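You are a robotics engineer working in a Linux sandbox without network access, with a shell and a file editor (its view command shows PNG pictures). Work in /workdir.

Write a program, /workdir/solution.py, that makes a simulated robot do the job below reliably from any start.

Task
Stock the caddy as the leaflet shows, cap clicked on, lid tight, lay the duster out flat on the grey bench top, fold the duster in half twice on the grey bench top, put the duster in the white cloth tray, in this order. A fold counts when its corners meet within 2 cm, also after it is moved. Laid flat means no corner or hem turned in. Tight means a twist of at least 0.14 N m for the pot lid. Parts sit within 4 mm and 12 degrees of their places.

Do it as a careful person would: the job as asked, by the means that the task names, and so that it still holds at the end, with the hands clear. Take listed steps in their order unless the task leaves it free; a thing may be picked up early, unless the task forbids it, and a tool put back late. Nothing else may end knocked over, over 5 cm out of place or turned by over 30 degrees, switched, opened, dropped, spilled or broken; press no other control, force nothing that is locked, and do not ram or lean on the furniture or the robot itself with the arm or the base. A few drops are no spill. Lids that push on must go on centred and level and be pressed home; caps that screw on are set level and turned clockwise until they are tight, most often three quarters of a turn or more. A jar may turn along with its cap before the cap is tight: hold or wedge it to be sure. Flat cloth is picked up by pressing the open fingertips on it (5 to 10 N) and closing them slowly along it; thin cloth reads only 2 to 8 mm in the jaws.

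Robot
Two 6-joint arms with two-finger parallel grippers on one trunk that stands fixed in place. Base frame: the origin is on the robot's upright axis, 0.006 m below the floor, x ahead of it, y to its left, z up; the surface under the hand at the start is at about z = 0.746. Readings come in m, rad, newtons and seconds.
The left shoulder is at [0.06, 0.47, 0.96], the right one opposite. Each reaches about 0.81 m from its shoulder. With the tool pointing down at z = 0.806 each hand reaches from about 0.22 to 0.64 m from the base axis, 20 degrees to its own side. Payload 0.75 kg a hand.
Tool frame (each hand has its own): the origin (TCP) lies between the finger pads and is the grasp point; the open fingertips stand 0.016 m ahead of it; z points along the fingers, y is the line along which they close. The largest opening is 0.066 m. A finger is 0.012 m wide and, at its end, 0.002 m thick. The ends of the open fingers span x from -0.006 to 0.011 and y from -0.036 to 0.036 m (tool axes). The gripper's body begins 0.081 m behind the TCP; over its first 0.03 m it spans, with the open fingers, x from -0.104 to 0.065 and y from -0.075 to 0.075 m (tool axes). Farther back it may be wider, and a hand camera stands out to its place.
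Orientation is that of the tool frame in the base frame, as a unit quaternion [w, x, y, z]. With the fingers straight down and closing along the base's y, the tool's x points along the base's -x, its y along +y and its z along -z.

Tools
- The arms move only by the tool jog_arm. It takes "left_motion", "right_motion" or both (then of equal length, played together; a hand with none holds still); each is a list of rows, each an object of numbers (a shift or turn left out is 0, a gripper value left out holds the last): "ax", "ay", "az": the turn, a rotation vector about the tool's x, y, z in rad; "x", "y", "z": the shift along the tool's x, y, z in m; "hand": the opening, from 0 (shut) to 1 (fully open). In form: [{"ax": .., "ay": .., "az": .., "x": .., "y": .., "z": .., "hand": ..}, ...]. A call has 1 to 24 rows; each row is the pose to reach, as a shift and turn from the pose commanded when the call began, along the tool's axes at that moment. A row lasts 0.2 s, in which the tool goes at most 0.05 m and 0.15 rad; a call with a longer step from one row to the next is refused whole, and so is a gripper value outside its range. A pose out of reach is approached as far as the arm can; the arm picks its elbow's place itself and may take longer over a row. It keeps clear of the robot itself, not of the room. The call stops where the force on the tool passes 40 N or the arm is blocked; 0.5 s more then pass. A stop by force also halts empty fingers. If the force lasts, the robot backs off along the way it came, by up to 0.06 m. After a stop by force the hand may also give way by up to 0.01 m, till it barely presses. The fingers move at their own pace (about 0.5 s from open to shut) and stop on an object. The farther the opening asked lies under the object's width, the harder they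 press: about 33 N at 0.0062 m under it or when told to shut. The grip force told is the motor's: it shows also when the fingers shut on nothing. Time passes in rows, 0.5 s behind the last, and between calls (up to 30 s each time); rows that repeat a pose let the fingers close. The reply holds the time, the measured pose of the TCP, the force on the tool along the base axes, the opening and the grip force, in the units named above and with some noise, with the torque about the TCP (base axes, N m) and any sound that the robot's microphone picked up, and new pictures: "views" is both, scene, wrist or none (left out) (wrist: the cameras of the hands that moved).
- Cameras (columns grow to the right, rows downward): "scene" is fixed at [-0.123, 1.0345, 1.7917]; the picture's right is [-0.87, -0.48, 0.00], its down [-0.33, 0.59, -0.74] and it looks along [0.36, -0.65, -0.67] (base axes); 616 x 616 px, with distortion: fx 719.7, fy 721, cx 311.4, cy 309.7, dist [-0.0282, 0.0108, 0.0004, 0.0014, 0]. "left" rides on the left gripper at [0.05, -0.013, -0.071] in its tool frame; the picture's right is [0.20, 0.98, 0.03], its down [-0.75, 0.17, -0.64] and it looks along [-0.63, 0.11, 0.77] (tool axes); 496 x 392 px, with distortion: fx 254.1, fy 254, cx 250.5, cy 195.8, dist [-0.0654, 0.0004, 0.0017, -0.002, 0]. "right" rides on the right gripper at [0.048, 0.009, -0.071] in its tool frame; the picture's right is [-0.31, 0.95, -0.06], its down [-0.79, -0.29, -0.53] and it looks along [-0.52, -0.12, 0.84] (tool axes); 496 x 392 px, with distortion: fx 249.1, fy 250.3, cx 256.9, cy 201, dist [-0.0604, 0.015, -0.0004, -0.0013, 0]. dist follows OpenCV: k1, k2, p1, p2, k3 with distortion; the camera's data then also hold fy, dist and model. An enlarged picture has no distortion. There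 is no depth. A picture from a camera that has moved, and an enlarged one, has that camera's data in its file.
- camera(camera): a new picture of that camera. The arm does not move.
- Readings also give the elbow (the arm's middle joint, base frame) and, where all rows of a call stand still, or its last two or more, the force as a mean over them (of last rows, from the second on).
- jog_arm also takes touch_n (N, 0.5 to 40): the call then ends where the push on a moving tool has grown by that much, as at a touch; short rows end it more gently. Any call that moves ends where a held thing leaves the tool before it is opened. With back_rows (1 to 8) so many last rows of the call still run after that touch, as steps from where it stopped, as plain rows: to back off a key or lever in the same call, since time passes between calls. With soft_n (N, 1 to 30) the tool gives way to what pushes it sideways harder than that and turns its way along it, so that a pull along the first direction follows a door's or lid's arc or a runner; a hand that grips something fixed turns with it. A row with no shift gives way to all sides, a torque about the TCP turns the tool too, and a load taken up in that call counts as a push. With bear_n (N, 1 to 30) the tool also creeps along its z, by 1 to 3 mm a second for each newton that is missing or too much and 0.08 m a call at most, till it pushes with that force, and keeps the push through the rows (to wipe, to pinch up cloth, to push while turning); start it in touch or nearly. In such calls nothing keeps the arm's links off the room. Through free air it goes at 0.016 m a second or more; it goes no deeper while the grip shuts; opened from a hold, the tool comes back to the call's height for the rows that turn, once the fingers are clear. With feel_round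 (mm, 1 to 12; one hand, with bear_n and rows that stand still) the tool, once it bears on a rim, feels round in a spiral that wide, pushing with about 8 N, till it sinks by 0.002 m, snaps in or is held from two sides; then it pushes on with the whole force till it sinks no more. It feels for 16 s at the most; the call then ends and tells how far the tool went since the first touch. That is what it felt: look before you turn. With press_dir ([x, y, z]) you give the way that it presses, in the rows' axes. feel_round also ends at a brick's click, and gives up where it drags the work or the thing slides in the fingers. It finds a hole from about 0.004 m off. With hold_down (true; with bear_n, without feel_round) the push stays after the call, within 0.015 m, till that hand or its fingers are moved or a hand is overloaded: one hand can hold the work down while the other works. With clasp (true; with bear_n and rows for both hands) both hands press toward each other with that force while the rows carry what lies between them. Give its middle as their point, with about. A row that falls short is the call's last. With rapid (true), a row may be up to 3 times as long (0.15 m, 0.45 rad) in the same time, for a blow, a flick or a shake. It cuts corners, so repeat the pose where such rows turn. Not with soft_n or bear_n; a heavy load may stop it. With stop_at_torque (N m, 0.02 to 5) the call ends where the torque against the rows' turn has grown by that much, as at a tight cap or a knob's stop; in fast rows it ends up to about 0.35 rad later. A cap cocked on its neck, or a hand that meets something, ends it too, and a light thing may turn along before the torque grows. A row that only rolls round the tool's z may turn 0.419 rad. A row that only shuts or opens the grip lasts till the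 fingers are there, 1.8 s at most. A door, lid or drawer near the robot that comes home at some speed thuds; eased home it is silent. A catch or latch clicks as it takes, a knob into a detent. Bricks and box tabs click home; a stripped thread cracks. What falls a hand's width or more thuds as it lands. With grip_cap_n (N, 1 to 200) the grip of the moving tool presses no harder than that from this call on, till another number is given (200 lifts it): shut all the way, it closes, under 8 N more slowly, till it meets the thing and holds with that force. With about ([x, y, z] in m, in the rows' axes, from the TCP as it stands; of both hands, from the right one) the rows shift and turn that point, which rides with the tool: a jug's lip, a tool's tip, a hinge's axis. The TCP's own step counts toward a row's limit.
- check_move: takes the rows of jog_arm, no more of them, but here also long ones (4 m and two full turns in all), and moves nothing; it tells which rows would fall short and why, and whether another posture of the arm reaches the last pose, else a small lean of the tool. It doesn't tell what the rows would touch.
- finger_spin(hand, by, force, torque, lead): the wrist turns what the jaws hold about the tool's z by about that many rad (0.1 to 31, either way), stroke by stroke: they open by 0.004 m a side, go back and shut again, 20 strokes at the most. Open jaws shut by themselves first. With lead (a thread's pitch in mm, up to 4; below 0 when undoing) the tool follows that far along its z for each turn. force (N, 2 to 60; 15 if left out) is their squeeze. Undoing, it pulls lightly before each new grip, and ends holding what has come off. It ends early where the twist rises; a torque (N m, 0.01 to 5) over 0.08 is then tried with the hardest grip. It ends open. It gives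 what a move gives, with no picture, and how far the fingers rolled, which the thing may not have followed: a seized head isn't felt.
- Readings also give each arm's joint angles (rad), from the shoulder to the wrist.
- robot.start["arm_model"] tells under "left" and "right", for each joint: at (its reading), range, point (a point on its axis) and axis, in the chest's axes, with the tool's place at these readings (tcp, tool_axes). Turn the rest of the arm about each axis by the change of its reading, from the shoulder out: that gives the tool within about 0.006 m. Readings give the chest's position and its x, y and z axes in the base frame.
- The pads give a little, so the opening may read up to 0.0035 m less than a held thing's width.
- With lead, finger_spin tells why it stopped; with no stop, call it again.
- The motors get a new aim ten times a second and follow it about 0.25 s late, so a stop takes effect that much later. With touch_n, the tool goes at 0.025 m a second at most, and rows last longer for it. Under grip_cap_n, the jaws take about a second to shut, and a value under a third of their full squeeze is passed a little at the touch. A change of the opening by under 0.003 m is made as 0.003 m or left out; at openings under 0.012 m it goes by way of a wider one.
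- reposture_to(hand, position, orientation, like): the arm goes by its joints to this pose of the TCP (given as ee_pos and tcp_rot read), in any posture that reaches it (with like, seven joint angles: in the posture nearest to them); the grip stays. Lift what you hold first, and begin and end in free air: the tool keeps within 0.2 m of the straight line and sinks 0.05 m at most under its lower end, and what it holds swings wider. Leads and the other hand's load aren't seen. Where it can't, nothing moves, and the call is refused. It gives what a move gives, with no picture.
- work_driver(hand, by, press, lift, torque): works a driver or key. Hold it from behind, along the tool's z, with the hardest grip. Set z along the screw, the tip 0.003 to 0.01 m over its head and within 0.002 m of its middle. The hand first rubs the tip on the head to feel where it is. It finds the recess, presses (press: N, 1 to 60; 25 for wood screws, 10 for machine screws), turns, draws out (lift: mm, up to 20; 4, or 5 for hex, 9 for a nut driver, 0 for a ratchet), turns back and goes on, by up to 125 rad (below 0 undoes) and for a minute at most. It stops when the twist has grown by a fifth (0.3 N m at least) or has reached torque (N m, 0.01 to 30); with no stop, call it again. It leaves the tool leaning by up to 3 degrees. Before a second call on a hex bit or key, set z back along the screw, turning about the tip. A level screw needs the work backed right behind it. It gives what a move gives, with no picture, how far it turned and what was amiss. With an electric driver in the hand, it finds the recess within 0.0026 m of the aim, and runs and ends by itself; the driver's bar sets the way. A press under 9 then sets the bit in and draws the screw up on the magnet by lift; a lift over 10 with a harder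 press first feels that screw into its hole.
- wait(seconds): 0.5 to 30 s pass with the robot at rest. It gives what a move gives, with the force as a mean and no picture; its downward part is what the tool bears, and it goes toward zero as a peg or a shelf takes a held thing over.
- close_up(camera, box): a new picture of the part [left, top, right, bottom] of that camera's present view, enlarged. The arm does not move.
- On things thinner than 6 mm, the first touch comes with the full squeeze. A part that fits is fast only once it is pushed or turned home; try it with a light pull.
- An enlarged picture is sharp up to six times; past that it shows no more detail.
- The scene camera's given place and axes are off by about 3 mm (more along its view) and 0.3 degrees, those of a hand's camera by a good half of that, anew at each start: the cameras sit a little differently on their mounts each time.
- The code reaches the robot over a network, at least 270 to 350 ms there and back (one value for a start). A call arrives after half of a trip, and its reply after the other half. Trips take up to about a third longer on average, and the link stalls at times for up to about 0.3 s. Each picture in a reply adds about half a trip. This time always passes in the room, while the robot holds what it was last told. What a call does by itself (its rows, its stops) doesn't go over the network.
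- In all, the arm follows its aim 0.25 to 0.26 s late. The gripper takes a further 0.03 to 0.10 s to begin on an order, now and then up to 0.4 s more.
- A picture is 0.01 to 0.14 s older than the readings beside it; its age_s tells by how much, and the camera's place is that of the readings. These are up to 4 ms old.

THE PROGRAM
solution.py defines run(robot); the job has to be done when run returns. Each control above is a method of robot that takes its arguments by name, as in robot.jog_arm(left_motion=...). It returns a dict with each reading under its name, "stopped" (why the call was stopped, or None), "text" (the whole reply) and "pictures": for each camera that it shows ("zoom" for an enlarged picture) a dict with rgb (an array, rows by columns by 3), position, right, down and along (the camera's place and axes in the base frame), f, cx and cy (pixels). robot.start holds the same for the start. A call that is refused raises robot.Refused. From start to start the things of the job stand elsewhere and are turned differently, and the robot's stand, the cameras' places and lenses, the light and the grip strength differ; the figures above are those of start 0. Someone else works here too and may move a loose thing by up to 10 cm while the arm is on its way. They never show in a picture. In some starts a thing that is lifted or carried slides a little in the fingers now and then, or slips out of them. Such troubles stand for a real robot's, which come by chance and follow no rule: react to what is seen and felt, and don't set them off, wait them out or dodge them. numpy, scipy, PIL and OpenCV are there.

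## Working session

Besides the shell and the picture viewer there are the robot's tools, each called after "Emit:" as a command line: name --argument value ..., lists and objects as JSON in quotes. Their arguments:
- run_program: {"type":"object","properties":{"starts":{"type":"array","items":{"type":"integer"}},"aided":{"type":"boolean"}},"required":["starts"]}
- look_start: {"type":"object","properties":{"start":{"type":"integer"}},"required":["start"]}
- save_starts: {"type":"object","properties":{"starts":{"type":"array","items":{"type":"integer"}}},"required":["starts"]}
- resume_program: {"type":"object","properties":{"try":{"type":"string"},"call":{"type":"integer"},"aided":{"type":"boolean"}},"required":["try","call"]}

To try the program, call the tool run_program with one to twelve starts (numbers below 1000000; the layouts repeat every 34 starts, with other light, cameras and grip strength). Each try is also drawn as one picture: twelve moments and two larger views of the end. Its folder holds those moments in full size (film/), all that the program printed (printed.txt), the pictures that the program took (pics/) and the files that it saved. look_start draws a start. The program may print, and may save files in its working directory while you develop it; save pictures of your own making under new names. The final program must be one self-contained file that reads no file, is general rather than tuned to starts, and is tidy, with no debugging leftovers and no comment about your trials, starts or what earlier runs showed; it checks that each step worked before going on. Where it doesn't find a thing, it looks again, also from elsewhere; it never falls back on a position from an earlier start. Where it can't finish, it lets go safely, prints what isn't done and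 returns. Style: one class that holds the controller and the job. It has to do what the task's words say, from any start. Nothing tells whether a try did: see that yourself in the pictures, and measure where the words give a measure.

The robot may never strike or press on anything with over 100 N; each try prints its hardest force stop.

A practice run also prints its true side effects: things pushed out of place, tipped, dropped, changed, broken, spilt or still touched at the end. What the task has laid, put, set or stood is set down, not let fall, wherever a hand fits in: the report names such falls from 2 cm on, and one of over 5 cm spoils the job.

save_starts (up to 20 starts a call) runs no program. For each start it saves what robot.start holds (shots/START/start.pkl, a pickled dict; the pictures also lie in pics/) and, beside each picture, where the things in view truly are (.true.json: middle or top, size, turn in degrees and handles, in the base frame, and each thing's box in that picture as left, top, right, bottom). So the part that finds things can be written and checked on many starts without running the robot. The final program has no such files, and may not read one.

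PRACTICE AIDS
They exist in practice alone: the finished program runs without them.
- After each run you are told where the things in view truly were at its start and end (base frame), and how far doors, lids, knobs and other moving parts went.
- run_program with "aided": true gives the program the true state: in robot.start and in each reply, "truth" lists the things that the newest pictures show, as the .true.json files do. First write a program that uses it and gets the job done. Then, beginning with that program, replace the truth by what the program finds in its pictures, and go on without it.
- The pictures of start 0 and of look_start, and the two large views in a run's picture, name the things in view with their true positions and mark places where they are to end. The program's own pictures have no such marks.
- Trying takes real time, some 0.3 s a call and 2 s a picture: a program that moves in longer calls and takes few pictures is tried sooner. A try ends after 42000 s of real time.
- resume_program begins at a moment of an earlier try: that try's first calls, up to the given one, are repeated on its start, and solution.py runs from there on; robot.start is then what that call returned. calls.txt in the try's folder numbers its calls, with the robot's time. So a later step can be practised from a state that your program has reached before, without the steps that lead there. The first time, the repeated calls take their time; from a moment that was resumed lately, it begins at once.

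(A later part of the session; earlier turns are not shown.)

View /workdir/tmp/o.png

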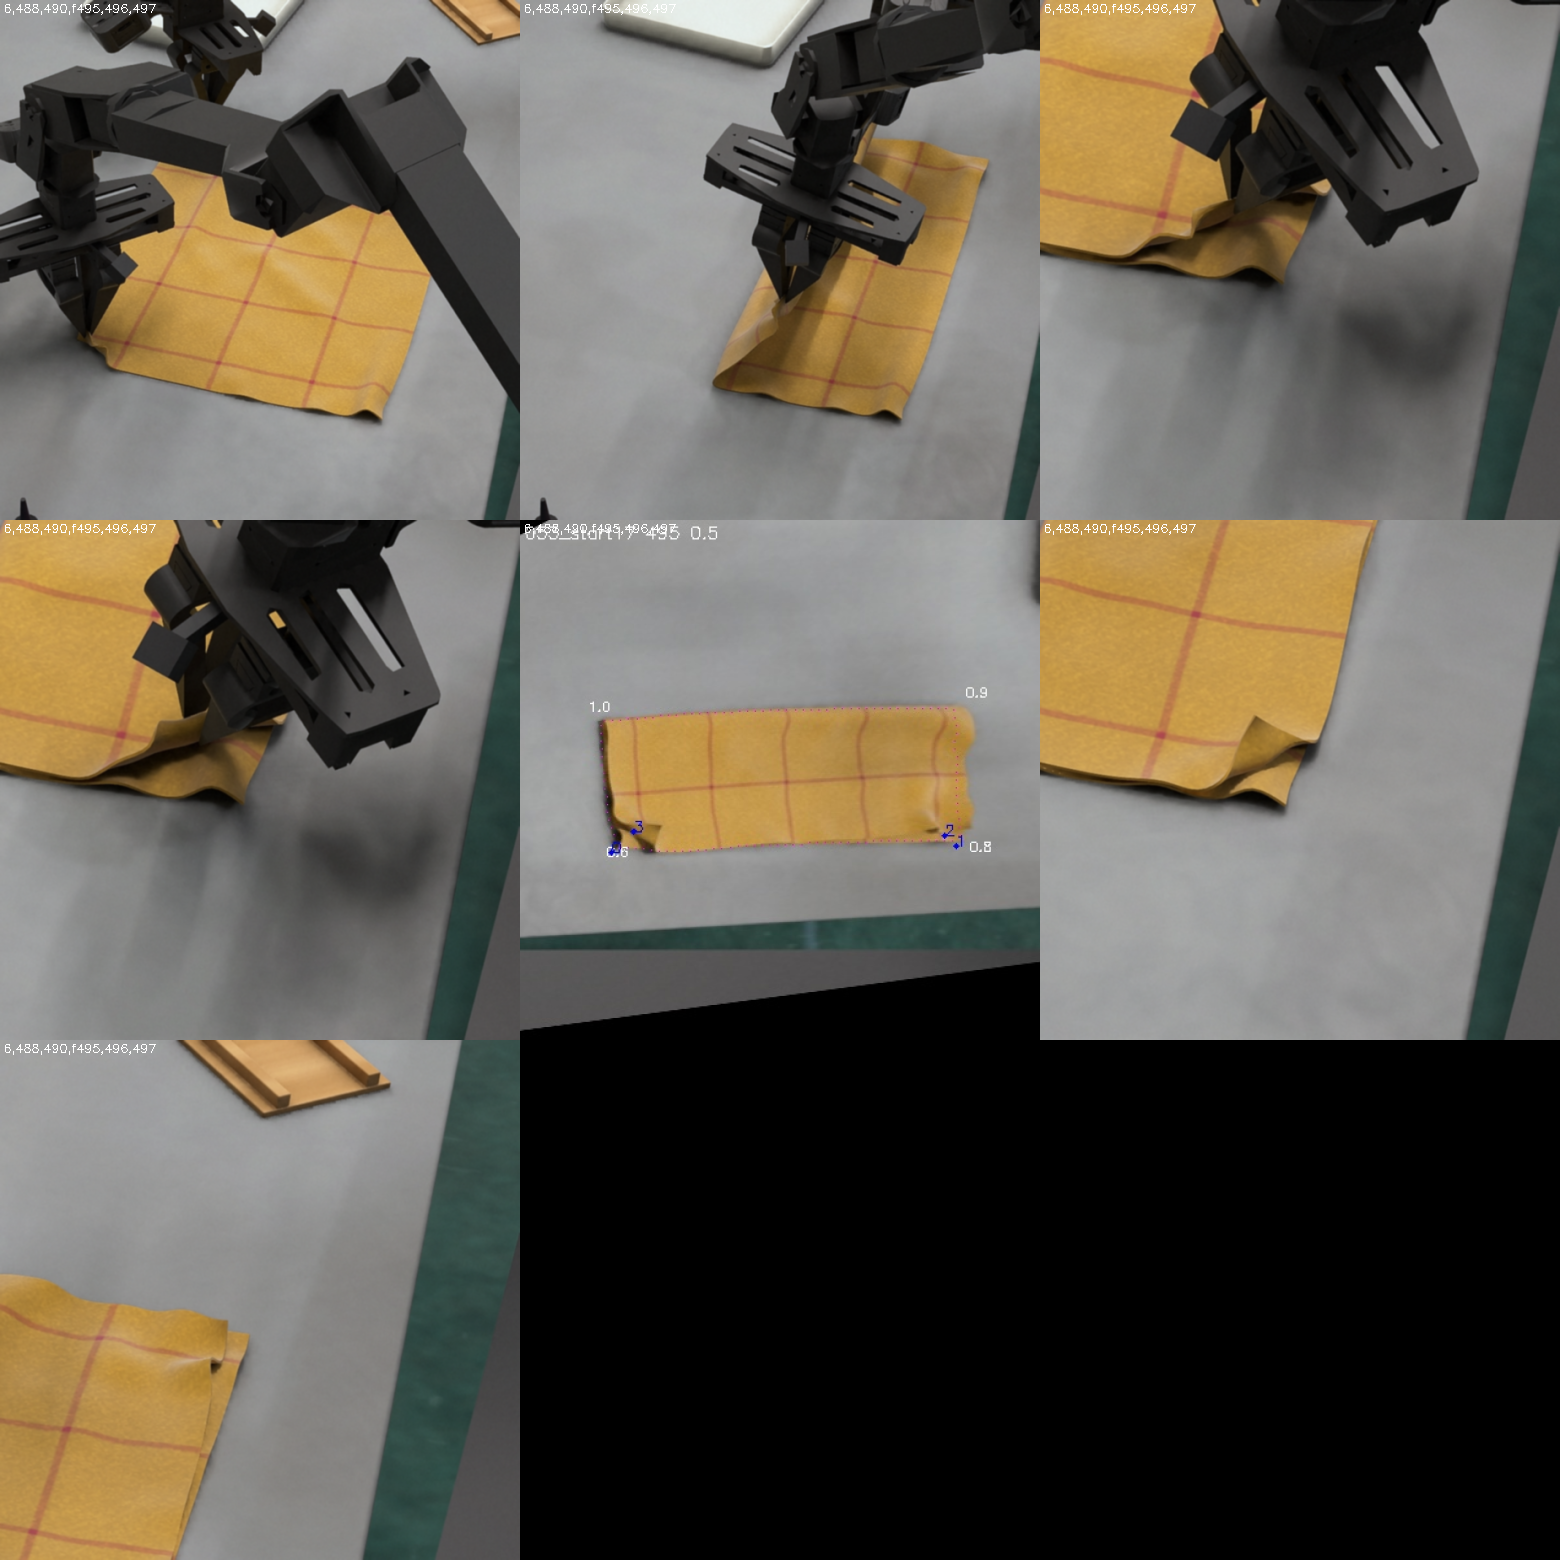

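```bash
cd /workdir && cat > tmp/y7.py <<'E'
STATE='/workdir/runs/042_start17/state_480_fold1.pkl'
def snap(j,tag,p,s=(.1,.1,.04)):
    j.look('scene',p+box_corners(s));j.note('   SNAP',tag,j.own(),[j.width(h) for h in HANDS])
def experiment(j):
    at_call(j,'042_start17',482);V.update(next_variant())
    rim=j.see_duster();box=rim_box(rim);c=box.mean(0);h='right'
    al=unit(box[1]-box[0]+box[2]-box[3]);al=al*np.sign(al[1]);ac=np.cross(al,UP)
    w=V['w'];tail=V['tail'];inner=c-(.177-tail-w)*al+V['off']*ac
    rot=about_z(np.pi)
    st={h:pose(pointing_down(bearing(ac)+V.get('flip',0)*np.pi),inner)}
    st=j.take_aim(st,rim);j.pinch(st,w,11.,{h:-al});snap(j,'pinched',inner,(.15,.15,.02))
    L=.354-tail-w;t=st[h]
    j.sweep([{h:shifted(t,.1*UP+.03*al)},{h:shifted(t,(L+.025)*UP+.12*al)}]);snap(j,'hang',inner+.12*al,(.15,.15,.3))
    end=c+.07*al;way=al;R=rot@t[:3,:3]
    P=lambda s,z,lean=0:{h:pose(turn(lean*np.cross(way,UP))@R,end+s*way+z*UP)}
    t=j.tips(h);q5=j.q[h][5];sg=np.sign(q5);j.note('q',j.q[h])
    j.sweep([{h:pose(about_z(sg*a)@t[:3,:3],t[:3,3])} for a in (1,2,3)]+[P(.03,L+.02)],.015)
    j.sweep([P(-.02,L-.012),P(-.06,L-.045),P(-.18,L-.168)],.012);snap(j,'half',end-.08*way,(.18,.2,.1))
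    own=np.array(j.own())/1000;f=(own[0]+own[3])/2;f[2]=j.level;j.note('free',(f-end)@way,(f-end)@ac)
    end=f+(.068-V['off'])*ac;r=L-.177
    j.sweep([P(-.177+r*np.sin(a),.008+(r-.012)*np.cos(a)) for a in (.3,.6,.9,1.2,1.57)],.01);snap(j,'down',end-.08*way,(.18,.2,.02))
    ws=np.linspace(0,w,8);j.press(P(-.177+r,.012),ws,0.,{h:way},ws/2);snap(j,'open',end-.08*way,(.18,.2,.02))
    j.sweep([P(-.177+r+w/2,.08)],touching=False);snap(j,'up',end-.08*way,(.18,.2,.02))
    j.sweep([{h:pose(about_z(-sg*np.pi/2)@R,end+(-.177+r+.02)*way+.07*UP)}],touching=False);p={h:pose(j.tips(h)[:3,:3],end+(-.177+r+.025)*way+.004*UP)}
    j.touch_down(p,.066,.04);j.press(p,[.066]*3,3.);j.sweep([j.raised(p,.08)],touching=False)
    j.see_duster();snap(j,'end',end-.08*way,(.18,.2,.02));j.mark('fold2')
E
echo "w=.066,tail=.012,off=.01" > tmp/queue.txt; python build.py tmp/y7.py
```

```text
(no output)
```

Emit:
resume_program --try "042_start17" --call 482 --aided true

```text
start 17: the program ran to its end; ended at 1002 s after 31 calls; force stops 0; side effects: none; picture: runs/054_start17/film.png
truly, at the start (base frame, m): care caddy middle [0.447, 0.421, 0.752], turned -176.0 degrees; spray can middle [0.344, 0.3, 0.787], turned -62.0 degrees; grease pot middle [0.417, 0.064, 0.763], turned -90.0 degrees; oil bottle middle [0.582, 0.212, 0.787], turned -16.0 degrees; wire brush middle [0.379, -0.407, 0.75], turned -100.0 degrees; brass rod middle [0.337, -0.397, 0.753], turned -137.0 degrees; polishing stone middle [0.29, -0.384, 0.749], turned -136.0 degrees; can cap middle [0.518, 0.177, 0.75], turned -3.0 degrees; pot lid middle [0.34, -0.014, 0.743], turned 128.0 degrees; duster middle [0.508, -0.099, 0.755], its own corners [[0.42, -0.053, 0.737], [0.438, -0.172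, 0.737], [0.585, -0.078, 0.737], [0.544, 0.025, 0.737]], 28% lying open; grey bench top top [0.559, -0.054, 0.737], turned -87.0 degrees; white cloth tray top [0.609, -0.384, 0.741], turned -95.0 degrees; cloth tray middle [0.609, -0.384, 0.749], turned -95.0 degrees; tool rest middle [0.337, -0.456, 0.743], turned -137.0 degrees
truly, at the end (base frame, m): care caddy middle [0.447, 0.422, 0.752], turned -177.0 degrees; spray can middle [0.511, 0.407, 0.794], turned -41.0 degrees; grease pot middle [0.389, 0.399, 0.77], turned 146.0 degrees; oil bottle middle [0.453, 0.404, 0.794], turned 2.0 degrees; wire brush middle [0.509, 0.456, 0.799], turned -177.0 degrees; brass rod middle [0.45, 0.453, 0.799], turned 21.0 degrees; polishing stone middle [0.386, 0.45, 0.794], turned 93.0 degrees; can cap middle [0.511, 0.407, 0.838], turned 19.0 degrees; pot lid middle [0.389, 0.399, 0.793], turned -70.0 degrees; duster middle [0.439, 0.004, 0.753], its own corners [[0.405, 0.108, 0.746], [0.419, 0.048, 0.764], [0.418, 0.048, 0.761], [0.372, 0.096, 0.738]], 21% lying open; grey bench top top [0.559, -0.054, 0.737], turned -87.0 degrees; white cloth tray top [0.609, -0.384, 0.741], turned -95.0 degrees; cloth tray middle [0.609, -0.384, 0.749], turned -95.0 degrees; tool rest middle [0.337, -0.456, 0.743], turned -137.0 degrees
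```

```bash
cd /workdir && C=4 W=400 tmp/g.sh 054
```

```text
VARIANT w=.066,tail=.012,off=.01
[484 940.6] cloth area 0.496 sides [356. 138. 359. 133.] dent 10 | (0.51, 14) [[450, 179, 2], [464, -172, 3], [450, -184, 9], [469, 168, 3]] ('GAP', [21, 19, 351, 352, 363, 340])
[490 953.5] pinch right 0.066 11.0 0.0036 [ 1.6 -2.1  7.9] [ 4.55 -3.38  3.68] [ 412.44 -104.44] lean 0.0
[491 953.5]    SNAP pinched [[449, 173, 2], [465, -131, 1], [442, -137, 12], [469, 163, 3]] [0.0657, 0.0036]
[493 958.4]    SNAP hang [[474, 37, 3], [449, -18, 286], [435, -9, 280], [484, 9, 26]] [0.0657, 0.0036]
[493 958.4] q [0.92 0.66 0.66 0.01 1.42 0.9 ]
[498 974.2]    SNAP half [[420, 110, 5], [347, -87, 90], [362, -85, 84], [396, 106, 0]] [0.0657, 0.0036]
[498 974.2] free 0.0409 0.0046
[500 980.3]    SNAP down [[415, 111, 7], [436, 56, 21], [447, 56, 21], [383, 101, 0]] [0.0657, 0.0034]
[502 983.4]    SNAP open [[400, 108, 5], [413, 43, 32], [414, 50, 31], [366, 91, 0]] [0.0657, 0.0659]
[504 986.0]    SNAP up [[400, 108, 5], [414, 44, 31], [417, 52, 28], [366, 91, 0]] [0.0657, 0.0659]
[512 1000.3] cloth area 0.189 sides [161. 104. 142. 196.] dent 42 | (0.21, 55) [[402, 109, 9], [416, 49, 27], [415, 49, 24], [369, 97, 1]] ('GAP', [36, 3, 64, 70, 63, 72])
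[513 1000.3]    SNAP end [[402, 109, 9], [416, 49, 27], [415, 49, 24], [369, 97, 1]] [0.0657, 0.0659]
```

View /workdir/tmp/o.png

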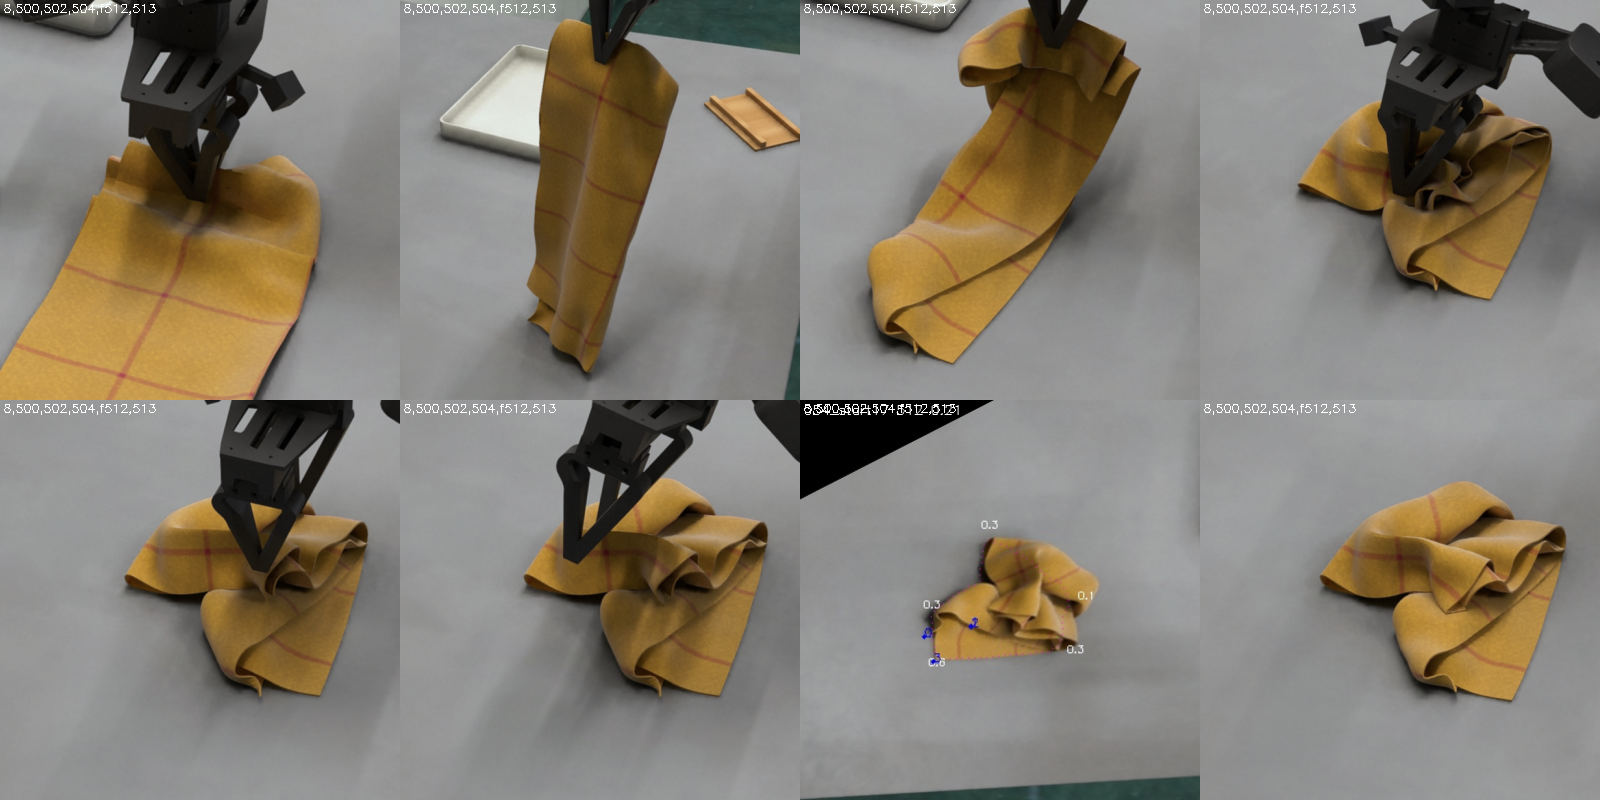

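```bash
cd /workdir && grep VARIANT runs/05[23]*/notes.txt; cat > tmp/y8.py <<'E'
STATE='/workdir/runs/042_start17/state_462_flat.pkl'
def snap(j,tag,p,s=(.1,.1,.04)):
    j.look('scene',p+box_corners(s));j.note('   SNAP',tag,j.own(),[j.width(h) for h in HANDS],[round((j.tips(h)[2,3]-j.level)*1e3,1) for h in HANDS])
def experiment(j):
    V.update(next_variant())
    rim=j.see_duster();box=rim_box(rim);c=box.mean(0)
    al=unit(box[1]-box[0]+box[2]-box[3]);al=al*np.sign(al[1]);ac=np.cross(al,UP)
    C=lambda sx,sy: box[((box-c)@(sx*ac+sy*al)).argmax()]
    w,d,lean=V['w'],V['d'],V['lean'];st={};ends={};outs={};cs={}
    for h in HANDS:
        o,o2=unit(ac-SENSE[h]*al),unit(-ac-SENSE[h]*al);sp=C(1,-SENSE[h])-d*o;goal=C(-1,-SENSE[h])-(d+w/2)*o2+.008*UP
        move=shifted(hinge(turn(lean*np.cross(UP,o2))@swing(o,-o2),sp),goal-sp)
        st[h]=j.stance(h,sp,o,[shifted(hinge(swing(o,-o2),sp),goal-sp)])[1];ends[h]=move@st[h];outs[h]=o2;cs[h]=pose(swing(o,-o2)@st[h][:3,:3],C(-1,-SENSE[h]))
    st2=j.take_aim(st,rim);j.pinch(st2,w,V['f'])
    def arc(t): return {h:pose(between(st[h],ends[h],t)[:3,:3],st[h][:3,3]+(1-np.cos(np.pi*t))/2*(ends[h]-st[h])[:3,3]+.07*np.sin(np.pi*t)*UP) for h in HANDS}
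    j.sweep([arc(t) for t in np.linspace(.1,1,10)],.014)
    j.play({h:[j.aim[h]]*3 for h in HANDS},dict.fromkeys(HANDS,V['open']))
    j.sweep([j.raised(ends,0.004,outs,.03),j.raised(ends,.06,outs,.03)],.012,touching=False);snap(j,'released',C(-1,1))
    j.sweep([j.raised(cs,.06,outs,-.06),j.raised(cs,.004,outs,-.06)],.012,dict.fromkeys(HANDS,0.008))
    j.sweep([j.raised(cs,.004,outs,-.014)],.008);snap(j,'swept',C(-1,1))
    j.press(j.raised(cs,0,outs,-.014),[.008]*3,4.);j.sweep([j.raised(cs,.08,outs,-.014)],touching=False);snap(j,'pressed',C(-1,1))
    j.call('wait',seconds=3);snap(j,'later',C(-1,1))
    j.touch_down(j.raised(cs,0,outs,-.028),.008);j.press(j.raised(cs,0,outs,-.028),[.008]*10,10.);j.sweep([j.raised(cs,.08,outs,-.028)],touching=False);snap(j,'ironed',C(-1,1))
    j.see_duster();snap(j,'end',C(-1,1));snap(j,'end',C(-1,-1));j.mark('fold1')
E
echo "w=.04,d=.032,lean=.4,f=8.,open=.016" > tmp/queue.txt; python build.py tmp/y8.py
```

```text
runs/052_start17/notes.txt:VARIANT w=.034,d=.022,lean=.5,open=.008,tent=1
runs/053_start17/notes.txt:VARIANT w=.034,d=.022,lean=.25,open=.012
```

Emit:
resume_program --try "042_start17" --call 462 --aided true

```text
start 17: the program ran to its end; ended at 975 s after 39 calls; force stops 0; side effects: none; picture: runs/055_start17/film.png
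truly, at the start (base frame, m): care caddy middle [0.447, 0.421, 0.752], turned -176.0 degrees; spray can middle [0.344, 0.3, 0.787], turned -62.0 degrees; grease pot middle [0.417, 0.064, 0.763], turned -90.0 degrees; oil bottle middle [0.582, 0.212, 0.787], turned -16.0 degrees; wire brush middle [0.379, -0.407, 0.75], turned -100.0 degrees; brass rod middle [0.337, -0.397, 0.753], turned -137.0 degrees; polishing stone middle [0.29, -0.384, 0.749], turned -136.0 degrees; can cap middle [0.518, 0.177, 0.75], turned -3.0 degrees; pot lid middle [0.34, -0.014, 0.743], turned 128.0 degrees; duster middle [0.508, -0.099, 0.755], its own corners [[0.42, -0.053, 0.737], [0.438, -0.172, 0.737], [0.585, -0.078, 0.737], [0.544, 0.025, 0.737]], 28% lying open; grey bench top top [0.559, -0.054, 0.737], turned -87.0 degrees; white cloth tray top [0.609, -0.384, 0.741], turned -95.0 degrees; cloth tray middle [0.609, -0.384, 0.749], turned -95.0 degrees; tool rest middle [0.337, -0.456, 0.743], turned -137.0 degrees
truly, at the end (base frame, m): care caddy middle [0.447, 0.422, 0.752], turned -177.0 degrees; spray can middle [0.511, 0.407, 0.794], turned -41.0 degrees; grease pot middle [0.389, 0.399, 0.77], turned 146.0 degrees; oil bottle middle [0.453, 0.404, 0.794], turned 2.0 degrees; wire brush middle [0.509, 0.456, 0.799], turned -177.0 degrees; brass rod middle [0.45, 0.453, 0.799], turned 21.0 degrees; polishing stone middle [0.386, 0.45, 0.794], turned 93.0 degrees; can cap middle [0.511, 0.407, 0.838], turned 19.0 degrees; pot lid middle [0.389, 0.399, 0.793], turned -70.0 degrees; duster middle [0.325, -0.026, 0.739], its own corners [[0.26, 0.147, 0.741], [0.262, -0.206, 0.741], [0.265, -0.196, 0.753], [0.268, 0.138, 0.763]], 50% lying open; grey bench top top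 [0.559, -0.054, 0.737], turned -87.0 degrees; white cloth tray top [0.609, -0.384, 0.741], turned -95.0 degrees; cloth tray middle [0.609, -0.384, 0.749], turned -95.0 degrees; tool rest middle [0.337, -0.456, 0.743], turned -137.0 degrees
```

```bash
cd /workdir && C=4 W=400 tmp/g.sh 055
```

```text
VARIANT w=.04,d=.032,lean=.4,f=8.,open=.016
[465 894.0] cloth area 0.97 sides [352. 269. 351. 270.] dent 11 | (0.98, 10) [[273, 161, 4], [278, -187, 2], [549, -181, 0], [539, 171, 0]] 
[473 913.5] pinch left 0.04 8.0 0.0021 [ 5.3 -4.3 -2.2] [-1.92 -0.62  2.19] [520.88 150.38] lean 0.0
[473 913.5] pinch right 0.04 8.0 0.0 [ 6.8  4.2 -0.4] [-1.13  1.49  3.64] [ 531.04 -158.33] lean 0.0
[478 927.9] pinch right 0.046 10.0 0.008 [5.3 3.8 3.1] [-1.28  1.5   3.4 ] [ 531.04 -158.33] lean 0.0
[482 942.2]    SNAP released [[277, 169, 5], [287, -176, 3], [297, -158, 23], [314, 137, 22]] [0.0162, 0.0158] [np.float64(71.1), np.float64(74.1)]
[485 947.9]    SNAP swept [[258, 150, 0], [256, -207, 6], [262, -194, 16], [255, 147, 4]] [0.0084, 0.0076] [np.float64(3.7), np.float64(3.8)]
[488 952.3]    SNAP pressed [[258, 150, 4], [258, -204, 4], [261, -192, 16], [266, 139, 27]] [0.0084, 0.0076] [np.float64(79.8), np.float64(78.8)]
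[490 956.6]    SNAP later [[258, 150, 4], [258, -204, 4], [261, -192, 16], [266, 139, 27]] [0.0084, 0.0076] [np.float64(80.1), np.float64(78.8)]
[495 965.4]    SNAP ironed [[257, 149, 4], [257, -204, 4], [260, -194, 16], [265, 140, 26]] [0.0084, 0.0076] [np.float64(79.6), np.float64(80.4)]
[499 973.3] cloth area 0.491 sides [358. 133. 359. 133.] dent 5 | (0.5, 26) [[257, 149, 4], [257, -204, 4], [260, -194, 16], [265, 140, 26]] ('GAP', [25, 15, 353, 334, 343, 344])
[500 973.3]    SNAP end [[257, 149, 4], [257, -204, 4], [260, -194, 16], [265, 140, 26]] [0.0659, 0.0655] [np.float64(309.8), np.float64(292.9)]
[501 973.3]    SNAP end [[257, 149, 4], [257, -204, 4], [260, -194, 16], [265, 140, 26]] [0.0659, 0.0655] [np.float64(309.8), np.float64(292.9)]
```

View /workdir/tmp/o.png

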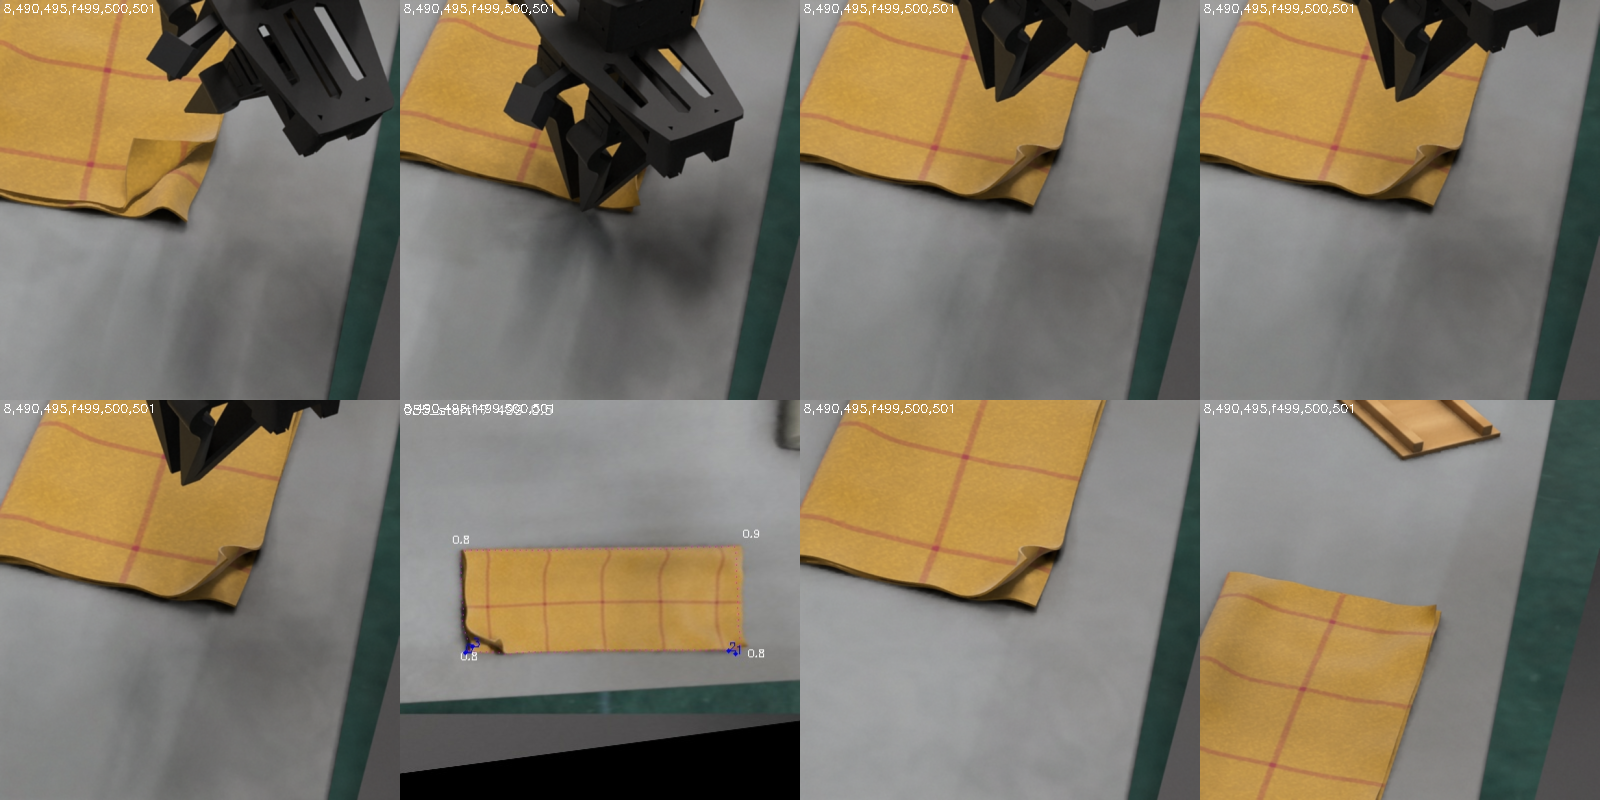

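```bash
cd /workdir && grep ' aim ' runs/055*/notes.txt; python - <<'E'
s=open('/workdir/tmp/y8.py').read()
i=s.index("    j.sweep([j.raised(cs,.06,outs,-.06)")
s=s[:i]+'''    j.mark('released');W=V['W'];a=W+V['tail']
    j.sweep([j.raised(cs,.06,outs,-.075),j.raised(cs,.011,outs,-.075)],.012,dict.fromkeys(HANDS,0.0))
    p=j.raised(cs,0,outs,-a);j.touch_down(p,0.,.011)
    ws=np.r_[0,0,np.linspace(0,W,8)];j.press(p,ws,3.,outs,ws/2);snap(j,'opened',C(-1,1))
    ws=np.r_[W,np.linspace(W,0,8),0];j.press(p,ws,V['f2'],outs,ws/2);snap(j,'shut',C(-1,1))
    ws=np.r_[0,np.linspace(0,W,8)];j.press(p,ws,3.,outs,ws/2);snap(j,'opened',C(-1,1))
    j.sweep([j.raised(p,.08,outs,W/2)],touching=False)
    j.see_duster();snap(j,'end',C(-1,1));snap(j,'end',C(-1,-1));j.mark('fold1')
'''
s=s.replace("[round((j.tips(h)[2,3]-j.level)*1e3,1) for h in HANDS]","[int((j.tips(h)[2,3]-j.level)*1e3) for h in HANDS]")
open('/workdir/tmp/y9.py','w').write(s)
E
echo "w=.044,d=.034,lean=.4,f=8.,open=.016,W=.046,tail=.012,f2=6." > tmp/queue.txt; python build.py tmp/y9.py
```

```text
[468 902.6] aim left [-0.03  2.38] 1.0
[469 902.6] aim right [ 1.65 -0.47] 1.0
```

Emit:
resume_program --try "042_start17" --call 462 --aided true

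```text
start 17: the program ran to its end; ended at 961 s after 31 calls; force stops 0; side effects: none; picture: runs/056_start17/film.png
truly, at the start (base frame, m): care caddy middle [0.447, 0.421, 0.752], turned -176.0 degrees; spray can middle [0.344, 0.3, 0.787], turned -62.0 degrees; grease pot middle [0.417, 0.064, 0.763], turned -90.0 degrees; oil bottle middle [0.582, 0.212, 0.787], turned -16.0 degrees; wire brush middle [0.379, -0.407, 0.75], turned -100.0 degrees; brass rod middle [0.337, -0.397, 0.753], turned -137.0 degrees; polishing stone middle [0.29, -0.384, 0.749], turned -136.0 degrees; can cap middle [0.518, 0.177, 0.75], turned -3.0 degrees; pot lid middle [0.34, -0.014, 0.743], turned 128.0 degrees; duster middle [0.508, -0.099, 0.755], its own corners [[0.42, -0.053, 0.737], [0.438, -0.172, 0.737], [0.585, -0.078, 0.737], [0.544, 0.025, 0.737]], 28% lying open; grey bench top top [0.559, -0.054, 0.737], turned -87.0 degrees; white cloth tray top [0.609, -0.384, 0.741], turned -95.0 degrees; cloth tray middle [0.609, -0.384, 0.749], turned -95.0 degrees; tool rest middle [0.337, -0.456, 0.743], turned -137.0 degrees
truly, at the end (base frame, m): care caddy middle [0.447, 0.422, 0.752], turned -177.0 degrees; spray can middle [0.511, 0.407, 0.794], turned -41.0 degrees; grease pot middle [0.389, 0.399, 0.77], turned 146.0 degrees; oil bottle middle [0.453, 0.404, 0.794], turned 2.0 degrees; wire brush middle [0.509, 0.456, 0.799], turned -177.0 degrees; brass rod middle [0.45, 0.453, 0.799], turned 21.0 degrees; polishing stone middle [0.386, 0.45, 0.794], turned 93.0 degrees; can cap middle [0.511, 0.407, 0.838], turned 19.0 degrees; pot lid middle [0.389, 0.399, 0.793], turned -70.0 degrees; duster middle [0.325, -0.024, 0.739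], its own corners [[0.262, 0.152, 0.74], [0.272, -0.205, 0.742], [0.253, -0.192, 0.737], [0.263, 0.155, 0.748]], 51% lying open; grey bench top top [0.559, -0.054, 0.737], turned -87.0 degrees; white cloth tray top [0.609, -0.384, 0.741], turned -95.0 degrees; cloth tray middle [0.609, -0.384, 0.749], turned -95.0 degrees; tool rest middle [0.337, -0.456, 0.743], turned -137.0 degrees
```

```bash
cd /workdir && C=4 W=400 tmp/g.sh 056
```

```text
VARIANT w=.044,d=.034,lean=.4,f=8.,open=.016,W=.046,tail=.012,f2=6.
[465 894.0] cloth area 0.97 sides [352. 269. 351. 270.] dent 11 | (0.98, 10) [[273, 161, 4], [278, -187, 2], [549, -181, 0], [539, 171, 0]] 
[473 918.7] pinch left 0.044 8.0 0.0023 [ 7.8 -8.  -2.7] [-2.97 -4.04  2.49] [519.41 148.78] lean 0.0
[473 918.7] pinch right 0.044 8.0 0.0017 [ 7.   6.4 -1.2] [-3.87  5.96  3.9 ] [ 529.72 -156.9 ] lean 0.0
[477 932.9]    SNAP released [[280, 161, 5], [292, -190, 3], [278, -174, 13], [318, 129, 18]] [0.0164, 0.0155] [71, 71]
[482 941.9]    SNAP opened [[261, 158, 0], [269, -200, 6], [251, -188, 1], [260, 165, 3]] [0.0456, 0.0458] [3, 3]
[484 945.2]    SNAP shut [[290, 131, 0], [304, -167, 5], [293, -166, 0], [288, 139, 3]] [0.005, 0.0017] [2, 3]
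[486 948.4]    SNAP opened [[262, 157, 0], [267, -203, 4], [249, -188, 1], [261, 165, 4]] [0.0456, 0.0451] [3, 3]
[491 958.5] cloth area 0.493 sides [359. 138. 355. 132.] dent 13 | (0.51, 14) [[259, 154, 3], [267, -203, 5], [248, -190, 0], [260, 157, 11]] ('GAP', [8, 23, 357, 347, 344, 360])
[492 958.5]    SNAP end [[259, 154, 3], [267, -203, 5], [248, -190, 0], [260, 157, 11]] [0.0657, 0.0657] [309, 292]
[493 958.5]    SNAP end [[259, 154, 3], [267, -203, 5], [248, -190, 0], [260, 157, 11]] [0.0657, 0.0657] [309, 292]
```

View /workdir/tmp/o.png

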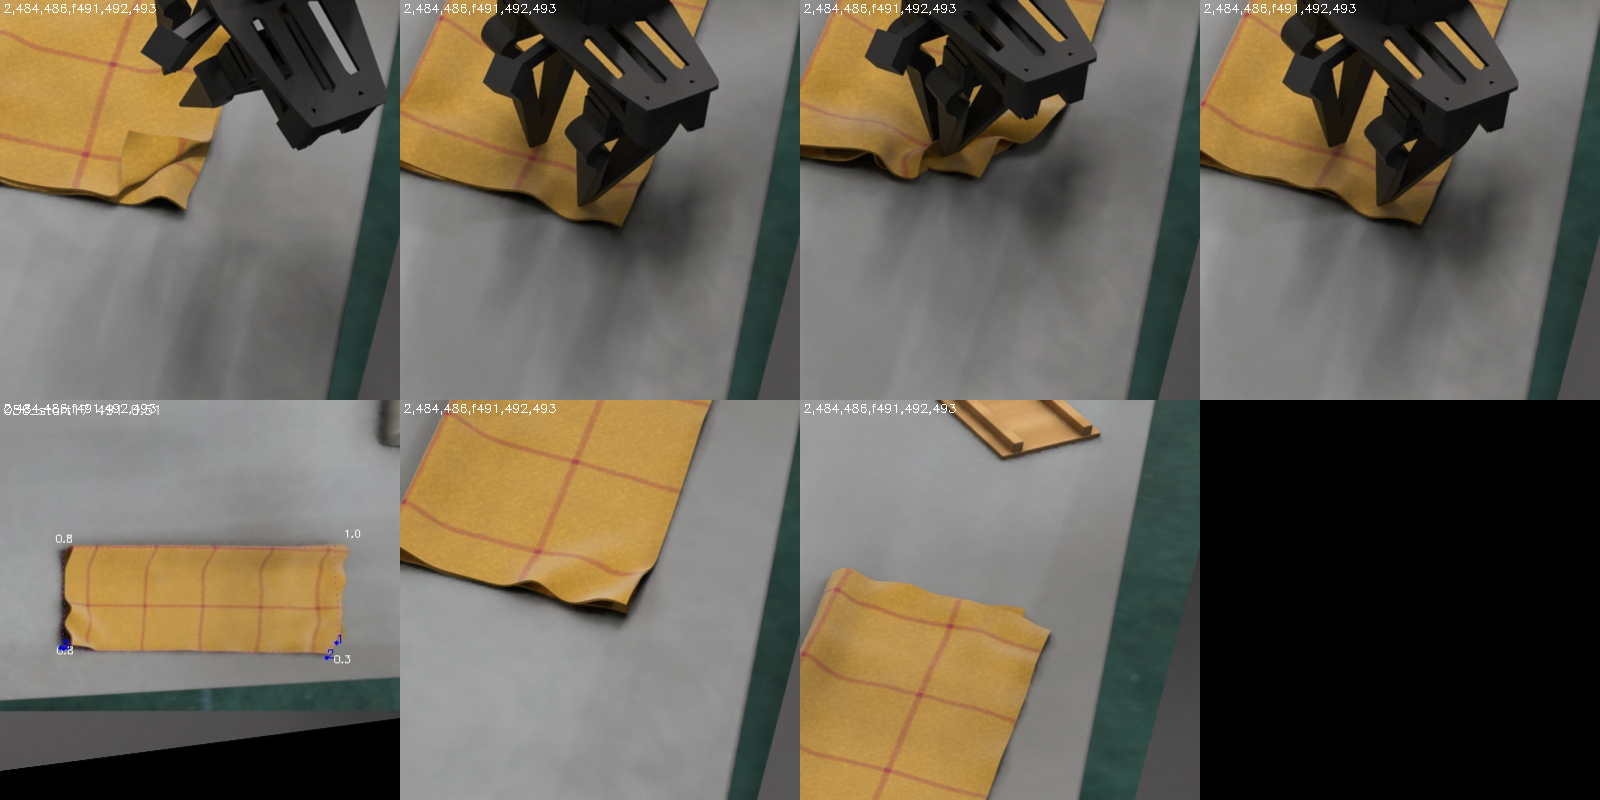

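```bash
cd /workdir && python dev/show.py ease outlook hover nearer_hand; cat > tmp/b.py <<'E'
from dev.util import *
from scipy.spatial import cKDTree
j=state('056_start17','fold1')
def gap(T,w=(0,0)):
    P={};Q={};cl={}
    for h,ww in zip(HANDS,w):
        t=j.within_reach(h,T[h][:3,:3],T[h][:3,3]);q=j.posture(h,t);Q[h]=q
        e,_=arm_frames(h,q);wr=carry(t,[0,0,-HAND_LENGTH])
        P[h]=np.vstack([np.c_[carry(t,hand_points(ww)),np.zeros(len(hand_points(ww)))],np.c_[np.linspace(e,wr,12),np.full(12,.035)],np.c_[np.linspace(wr,carry(t,[0,0,-.12]),5),np.full(5,.033)]])
        cl[h]=(int(1e3*j.clearance(h,q,ww,('duster','bench'))),round(float(np.arccos(-t[2,2])),2),round(joint_room(q),2))
    d=length(P['left'][:,None,:3]-P['right'][:,:3])-P['left'][:,3:]-P['right'][:,3]
    return int(d.min()*1e3),cl,Q['left'][3:],Q['right'][3:]
for x0,y0 in((.26,-.01),(.30,-.01)):
  S=lambda x,y,z=0:np.array([x0+x,y0+y,j.level+z])
  A0=pose(pointing_down(-np.pi/4,.6),S(.05,-.127));B0=pose(pointing_down(0,-.45),S(.122,-.121))
  print('open',gap({'left':shifted(A0,[-.021,-.021,0]),'right':shifted(B0,[0,-.022,0])},(.06,.044)))
  for ya,l,tw in((np.pi/4,.6,-np.pi/4),(np.pi/4,.6,-1.2),(.3,.6,-1.2)):
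    A1=pose(pointing_down(ya,l,tw),S(.05,.127,.01));B1=pose(pointing_down(0,.45,np.pi/2),S(.122,.121,.01));print(ya,l,tw)
    for t in np.linspace(0,1,6): print('  ',round(t,1),*gap({h:pose(between(a,b,t)[:3,:3],a[:3,3]+t*(b-a)[:3,3]+.08*np.sin(np.pi*t)*UP) for h,a,b in(('left',A0,A1),('right',B0,B1))}))
E
python tmp/b.py | sed 's/np.float64//g'
```

```text
    def ease(self, hand, tool, width, skip, load=None, rises=(0.02, 0.045, 0.075), least=0.0005):
        """How good a pose is that is reached from above: the more, the better; None if it won't do."""
        q = self.posture(hand, tool)
        if joint_room(q) < -0.07 or carry(tool, hand_points(width))[:, 2].min() < self.level - 0.003:
            return None
        way = [q] + [self.posture(hand, shifted(tool, rise * UP)) for rise in rises]
        room = min(map(joint_room, way))
        gap = min(self.clearance(hand, p, width, (*skip, "bench", "duster"), load) for p in way)
        if gap < least or room < -0.07 or np.abs(way[-1] - q).max() > 0.8:
            return None
        return (min(gap, 0.015) * 50 + min(room, 0.2) + 15 * min(room, 0.0) - 0.08 * (abs(q[3]) + abs(q[5]))
                - 2 * max(0.0, 0.95 - q[2]))
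    def outlook(self, hand, target, distance, yaw=0.0):
        """A posture from which a hand's camera sees a place as nearly from above as the arm allows, or None."""
        way = bearing(target - SHOULDER[hand])
        for lean in np.arange(0, 1.3, 0.1):
            q = self.posture(hand, self.viewing_pose(hand, target, pointing_down(way + yaw, lean, way),
                                                     distance * (1 + 0.4 * lean)))
            if joint_room(q) > 0.05 and self.clearance(hand, q) > 0.03:
                return q
        return None
    def hover(self, hand, target, distance, yaw=0.0):
        q = self.outlook(hand, target, distance, yaw)
        if q is not None:
            self.travel(hand, q, OPENING)
        return q is not None
    def nearer_hand(self, place):
        return min(HANDS, key=lambda hand: length(place - SHOULDER[hand]))
open (57, {'left': (6, 0.6, (0.08)), 'right': (84, 0.45, (0.21))}, array([-0.46,  0.59,  0.87]), array([0.28, 1.38, 0.49]))
0.7853981633974483 0.6 -0.7853981633974483
   0.0 42 {'left': (27, 0.6, (0.13)), 'right': (104, 0.45, (0.17))} [-0.48  0.52  0.86] [0.29 1.42 0.53]
   0.2 25 {'left': (33, 0.6, (0.22)), 'right': (156, 0.37, (0.25))} [-0.52  0.44  1.21] [0.32 1.4  0.6 ]
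   0.4 29 {'left': (33, 0.6, (0.16)), 'right': (174, 0.33, (0.27))} [-0.55  0.38  1.53] [0.34 1.35 0.66]
   0.6 21 {'left': (34, 0.6, (0.05)), 'right': (165, 0.33, (0.24))} [-0.66  0.27  1.93] [0.34 1.25 0.71]
   0.8 12 {'left': (29, 0.6, (-0.08)), 'right': (156, 0.37, (0.14))} [-1.16  0.14  2.71] [0.33 1.09 0.75]
   1.0 20 {'left': (25, 0.6, (-0.05)), 'right': (146, 0.49, (0.02))} [-2.46  0.17 -2.01] [0.34 0.84 0.74]
0.7853981633974483 0.6 -1.2
   0.0 42 {'left': (27, 0.6, (0.13)), 'right': (104, 0.45, (0.17))} [-0.48  0.52  0.86] [0.29 1.42 0.53]
   0.2 23 {'left': (37, 0.56, (0.23)), 'right': (156, 0.37, (0.25))} [-0.38  0.45  1.07] [0.32 1.4  0.6 ]
   0.4 14 {'left': (43, 0.54, (0.16)), 'right': (174, 0.33, (0.27))} [-0.23  0.38  1.21] [0.34 1.35 0.66]
   0.6 9 {'left': (49, 0.54, (0.04)), 'right': (165, 0.33, (0.24))} [-0.01  0.26  1.28] [0.34 1.25 0.71]
   0.8 10 {'left': (49, 0.56, (-0.13)), 'right': (156, 0.37, (0.14))} [0.72 0.09 0.8 ] [0.33 1.09 0.75]
   1.0 6 {'left': (48, 0.6, (-0.02)), 'right': (146, 0.49, (0.02))} [ 2.28  0.2  -0.55] [0.34 0.84 0.74]
0.3 0.6 -1.2
   0.0 42 {'left': (27, 0.6, (0.13)), 'right': (104, 0.45, (0.17))} [-0.48  0.52  0.86] [0.29 1.42 0.53]
   0.2 24 {'left': (38, 0.57, (0.21)), 'right': (156, 0.37, (0.25))} [-0.39  0.43  0.99] [0.32 1.4  0.6 ]
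   0.4 21 {'left': (41, 0.56, (0.13)), 'right': (174, 0.33, (0.27))} [-0.25  0.35  1.04] [0.34 1.35 0.66]
   0.6 5 {'left': (46, 0.56, (0.01)), 'right': (165, 0.33, (0.24))} [-0.03  0.23  1.  ] [0.34 1.25 0.71]
   0.8 16 {'left': (53, 0.57, (-0.14)), 'right': (156, 0.37, (0.14))} [0.76 0.08 0.37] [0.33 1.09 0.75]
   1.0 23 {'left': (51, 0.6, (-0.02)), 'right': (146, 0.49, (0.02))} [ 2.26  0.2  -1.02] [0.34 0.84 0.74]
open (57, {'left': (46, 0.6, (0.03)), 'right': (66, 0.45, (0.1))}, array([-0.38,  0.62,  0.74]), array([0.26, 1.51, 0.49]))
0.7853981633974483 0.6 -0.7853981633974483
   0.0 42 {'left': (67, 0.6, (0.08)), 'right': (78, 0.45, (0.04))} [-0.39  0.54  0.71] [0.27 1.56 0.53]
   0.2 25 {'left': (70, 0.6, (0.23)), 'right': (137, 0.37, (0.11))} [-0.42  0.45  1.04] [0.31 1.54 0.6 ]
   0.4 29 {'left': (74, 0.6, (0.16)), 'right': (186, 0.33, (0.13))} [-0.43  0.38  1.34] [0.33 1.5  0.66]
   0.6 20 {'left': (75, 0.6, (0.05)), 'right': (204, 0.33, (0.1))} [-0.49  0.27  1.69] [0.34 1.36 0.7 ]
   0.8 14 {'left': (69, 0.6, (-0.11)), 'right': (194, 0.41, (0.05))} [-0.85  0.11  2.32] [0.35 1.13 0.7 ]
   1.0 15 {'left': (65, 0.6, (-0.11)), 'right': (177, 0.63, (0.02))} [-2.59  0.11 -1.97] [0.48 0.66 0.54]
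0.7853981633974483 0.6 -1.2
   0.0 42 {'left': (67, 0.6, (0.08)), 'right': (78, 0.45, (0.04))} [-0.39  0.54  0.71] [0.27 1.56 0.53]
   0.2 23 {'left': (78, 0.56, (0.25)), 'right': (137, 0.37, (0.11))} [-0.28  0.47  0.92] [0.31 1.54 0.6 ]
   0.4 14 {'left': (83, 0.54, (0.19)), 'right': (186, 0.33, (0.13))} [-0.12  0.41  1.04] [0.33 1.5  0.66]
   0.6 12 {'left': (89, 0.54, (0.08)), 'right': (204, 0.33, (0.1))} [0.12 0.3  1.08] [0.34 1.36 0.7 ]
   0.8 11 {'left': (89, 0.56, (-0.05)), 'right': (194, 0.41, (0.05))} [0.72 0.17 0.73] [0.35 1.13 0.7 ]
   1.0 7 {'left': (89, 0.6, (-0.01)), 'right': (177, 0.63, (0.02))} [ 1.9   0.21 -0.24] [0.48 0.66 0.54]
0.3 0.6 -1.2
   0.0 42 {'left': (67, 0.6, (0.08)), 'right': (78, 0.45, (0.04))} [-0.39  0.54  0.71] [0.27 1.56 0.53]
   0.2 24 {'left': (77, 0.57, (0.23)), 'right': (137, 0.37, (0.11))} [-0.29  0.45  0.83] [0.31 1.54 0.6 ]
   0.4 21 {'left': (81, 0.56, (0.16)), 'right': (186, 0.33, (0.13))} [-0.13  0.38  0.86] [0.33 1.5  0.66]
   0.6 6 {'left': (86, 0.56, (0.06)), 'right': (204, 0.33, (0.1))} [0.12 0.28 0.79] [0.34 1.36 0.7 ]
   0.8 14 {'left': (93, 0.57, (-0.07)), 'right': (194, 0.41, (0.05))} [0.75 0.15 0.31] [0.35 1.13 0.7 ]
   1.0 20 {'left': (92, 0.6, (-0.01)), 'right': (177, 0.63, (0.02))} [ 1.88  0.21 -0.71] [0.48 0.66 0.54]
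```

```bash
cd /workdir && cat > tmp/z1.py <<'E'
STATE='/workdir/runs/042_start17/state_462_flat.pkl'
def snap(j,tag,p,s=(.14,.14,.04)):
    j.look('scene',p+box_corners(s));j.note('   SNAP',tag,j.own(),[j.width(h) for h in HANDS],[int((j.tips(h)[2,3]-j.level)*1e3) for h in HANDS])
def fold(j,w,W,side,f,tail=.01):
    rim=j.see_duster();box=rim_box(rim);c=box.mean(0)
    way=max([s*unit(box[1]-box[0]+box[2]-box[3]) for s in (1,-1)]+[s*unit(box[1]-box[2]+box[0]-box[3]) for s in (1,-1)],key=lambda v:v[0]);left=np.cross(UP,way)
    C=lambda sx,sy: box[((box-c)@(sx*way+sy*left)).argmax()]
    st={};en={};outs=dict.fromkeys(HANDS,way);back=dict.fromkeys(HANDS,-way)
    for h in HANDS:
        R=pointing_down(bearing(way)+SENSE[h]*np.pi/2,side);i=V['inset']*SENSE[h]*left
        st[h]=pose(R,C(1,-SENSE[h])+i-(tail+w)*way);en[h]=pose(R,C(-1,-SENSE[h])+i)
        if side<.3: st[h]=pose(pointing_down(bearing(way)+SENSE[h]*np.pi/2,.25),st[h][:3,3])
    st=j.take_aim(st,rim);j.pinch(st,w,f,outs);snap(j,'pinched',C(1,1)-.04*left)
    ends={h:pose(turn(V['lean']*np.cross(way,UP))@t[:3,:3],t[:3,3]+(tail+w-.003)*way+.008*UP) for h,t in en.items()};far=length(C(1,1)-C(-1,1))-2*(tail+w)
    def arc(t): return {h:pose(between(st[h],ends[h],t)[:3,:3],st[h][:3,3]+(1-np.cos(np.pi*t))/2*(ends[h]-st[h])[:3,3]+.38*far*np.sin(np.pi*t)*UP) for h in HANDS}
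    j.sweep([arc(t) for t in np.linspace(.1,1,10)],.014);look=C(-1,1)-.04*left+.03*way;snap(j,'down',look)
    j.play({h:[j.aim[h]]*3 for h in HANDS},dict.fromkeys(HANDS,V['open']))
    j.sweep([j.raised(ends,0.002,back,.06),j.raised(en,.07)],.012,touching=False);snap(j,'released',look)
    a=W+tail+.002
    j.sweep([j.raised(en,.07,outs,a+.02),j.raised(en,.011,outs,a+.02)],.014,dict.fromkeys(HANDS,0.0))
    p=j.raised(en,0,outs,a);j.touch_down(p,0.,.011)
    ws=np.r_[0,0,np.linspace(0,W,8)];j.press(p,ws,3.,back,ws/2);snap(j,'opened',look)
    ws=np.r_[W,np.linspace(W,0,8),0];j.press(p,ws,V['f2'],back,ws/2);j.press(j.raised(p,.004),[0,0],0);snap(j,'shut',look)
    ws=np.r_[0,np.linspace(0,W,8)];j.press(p,ws,3.,back,ws/2)
    j.sweep([j.raised(p,.08,back,W/2)],touching=False)
    j.see_duster();snap(j,'end',look)
def experiment(j):
    V.update(next_variant())
    fold(j,.044,.06,0.,8.);j.mark('fold1')
E
echo "inset=.016,lean=.3,open=.014,f2=10." > tmp/queue.txt; python build.py tmp/z1.py
```

```text
(no output)
```

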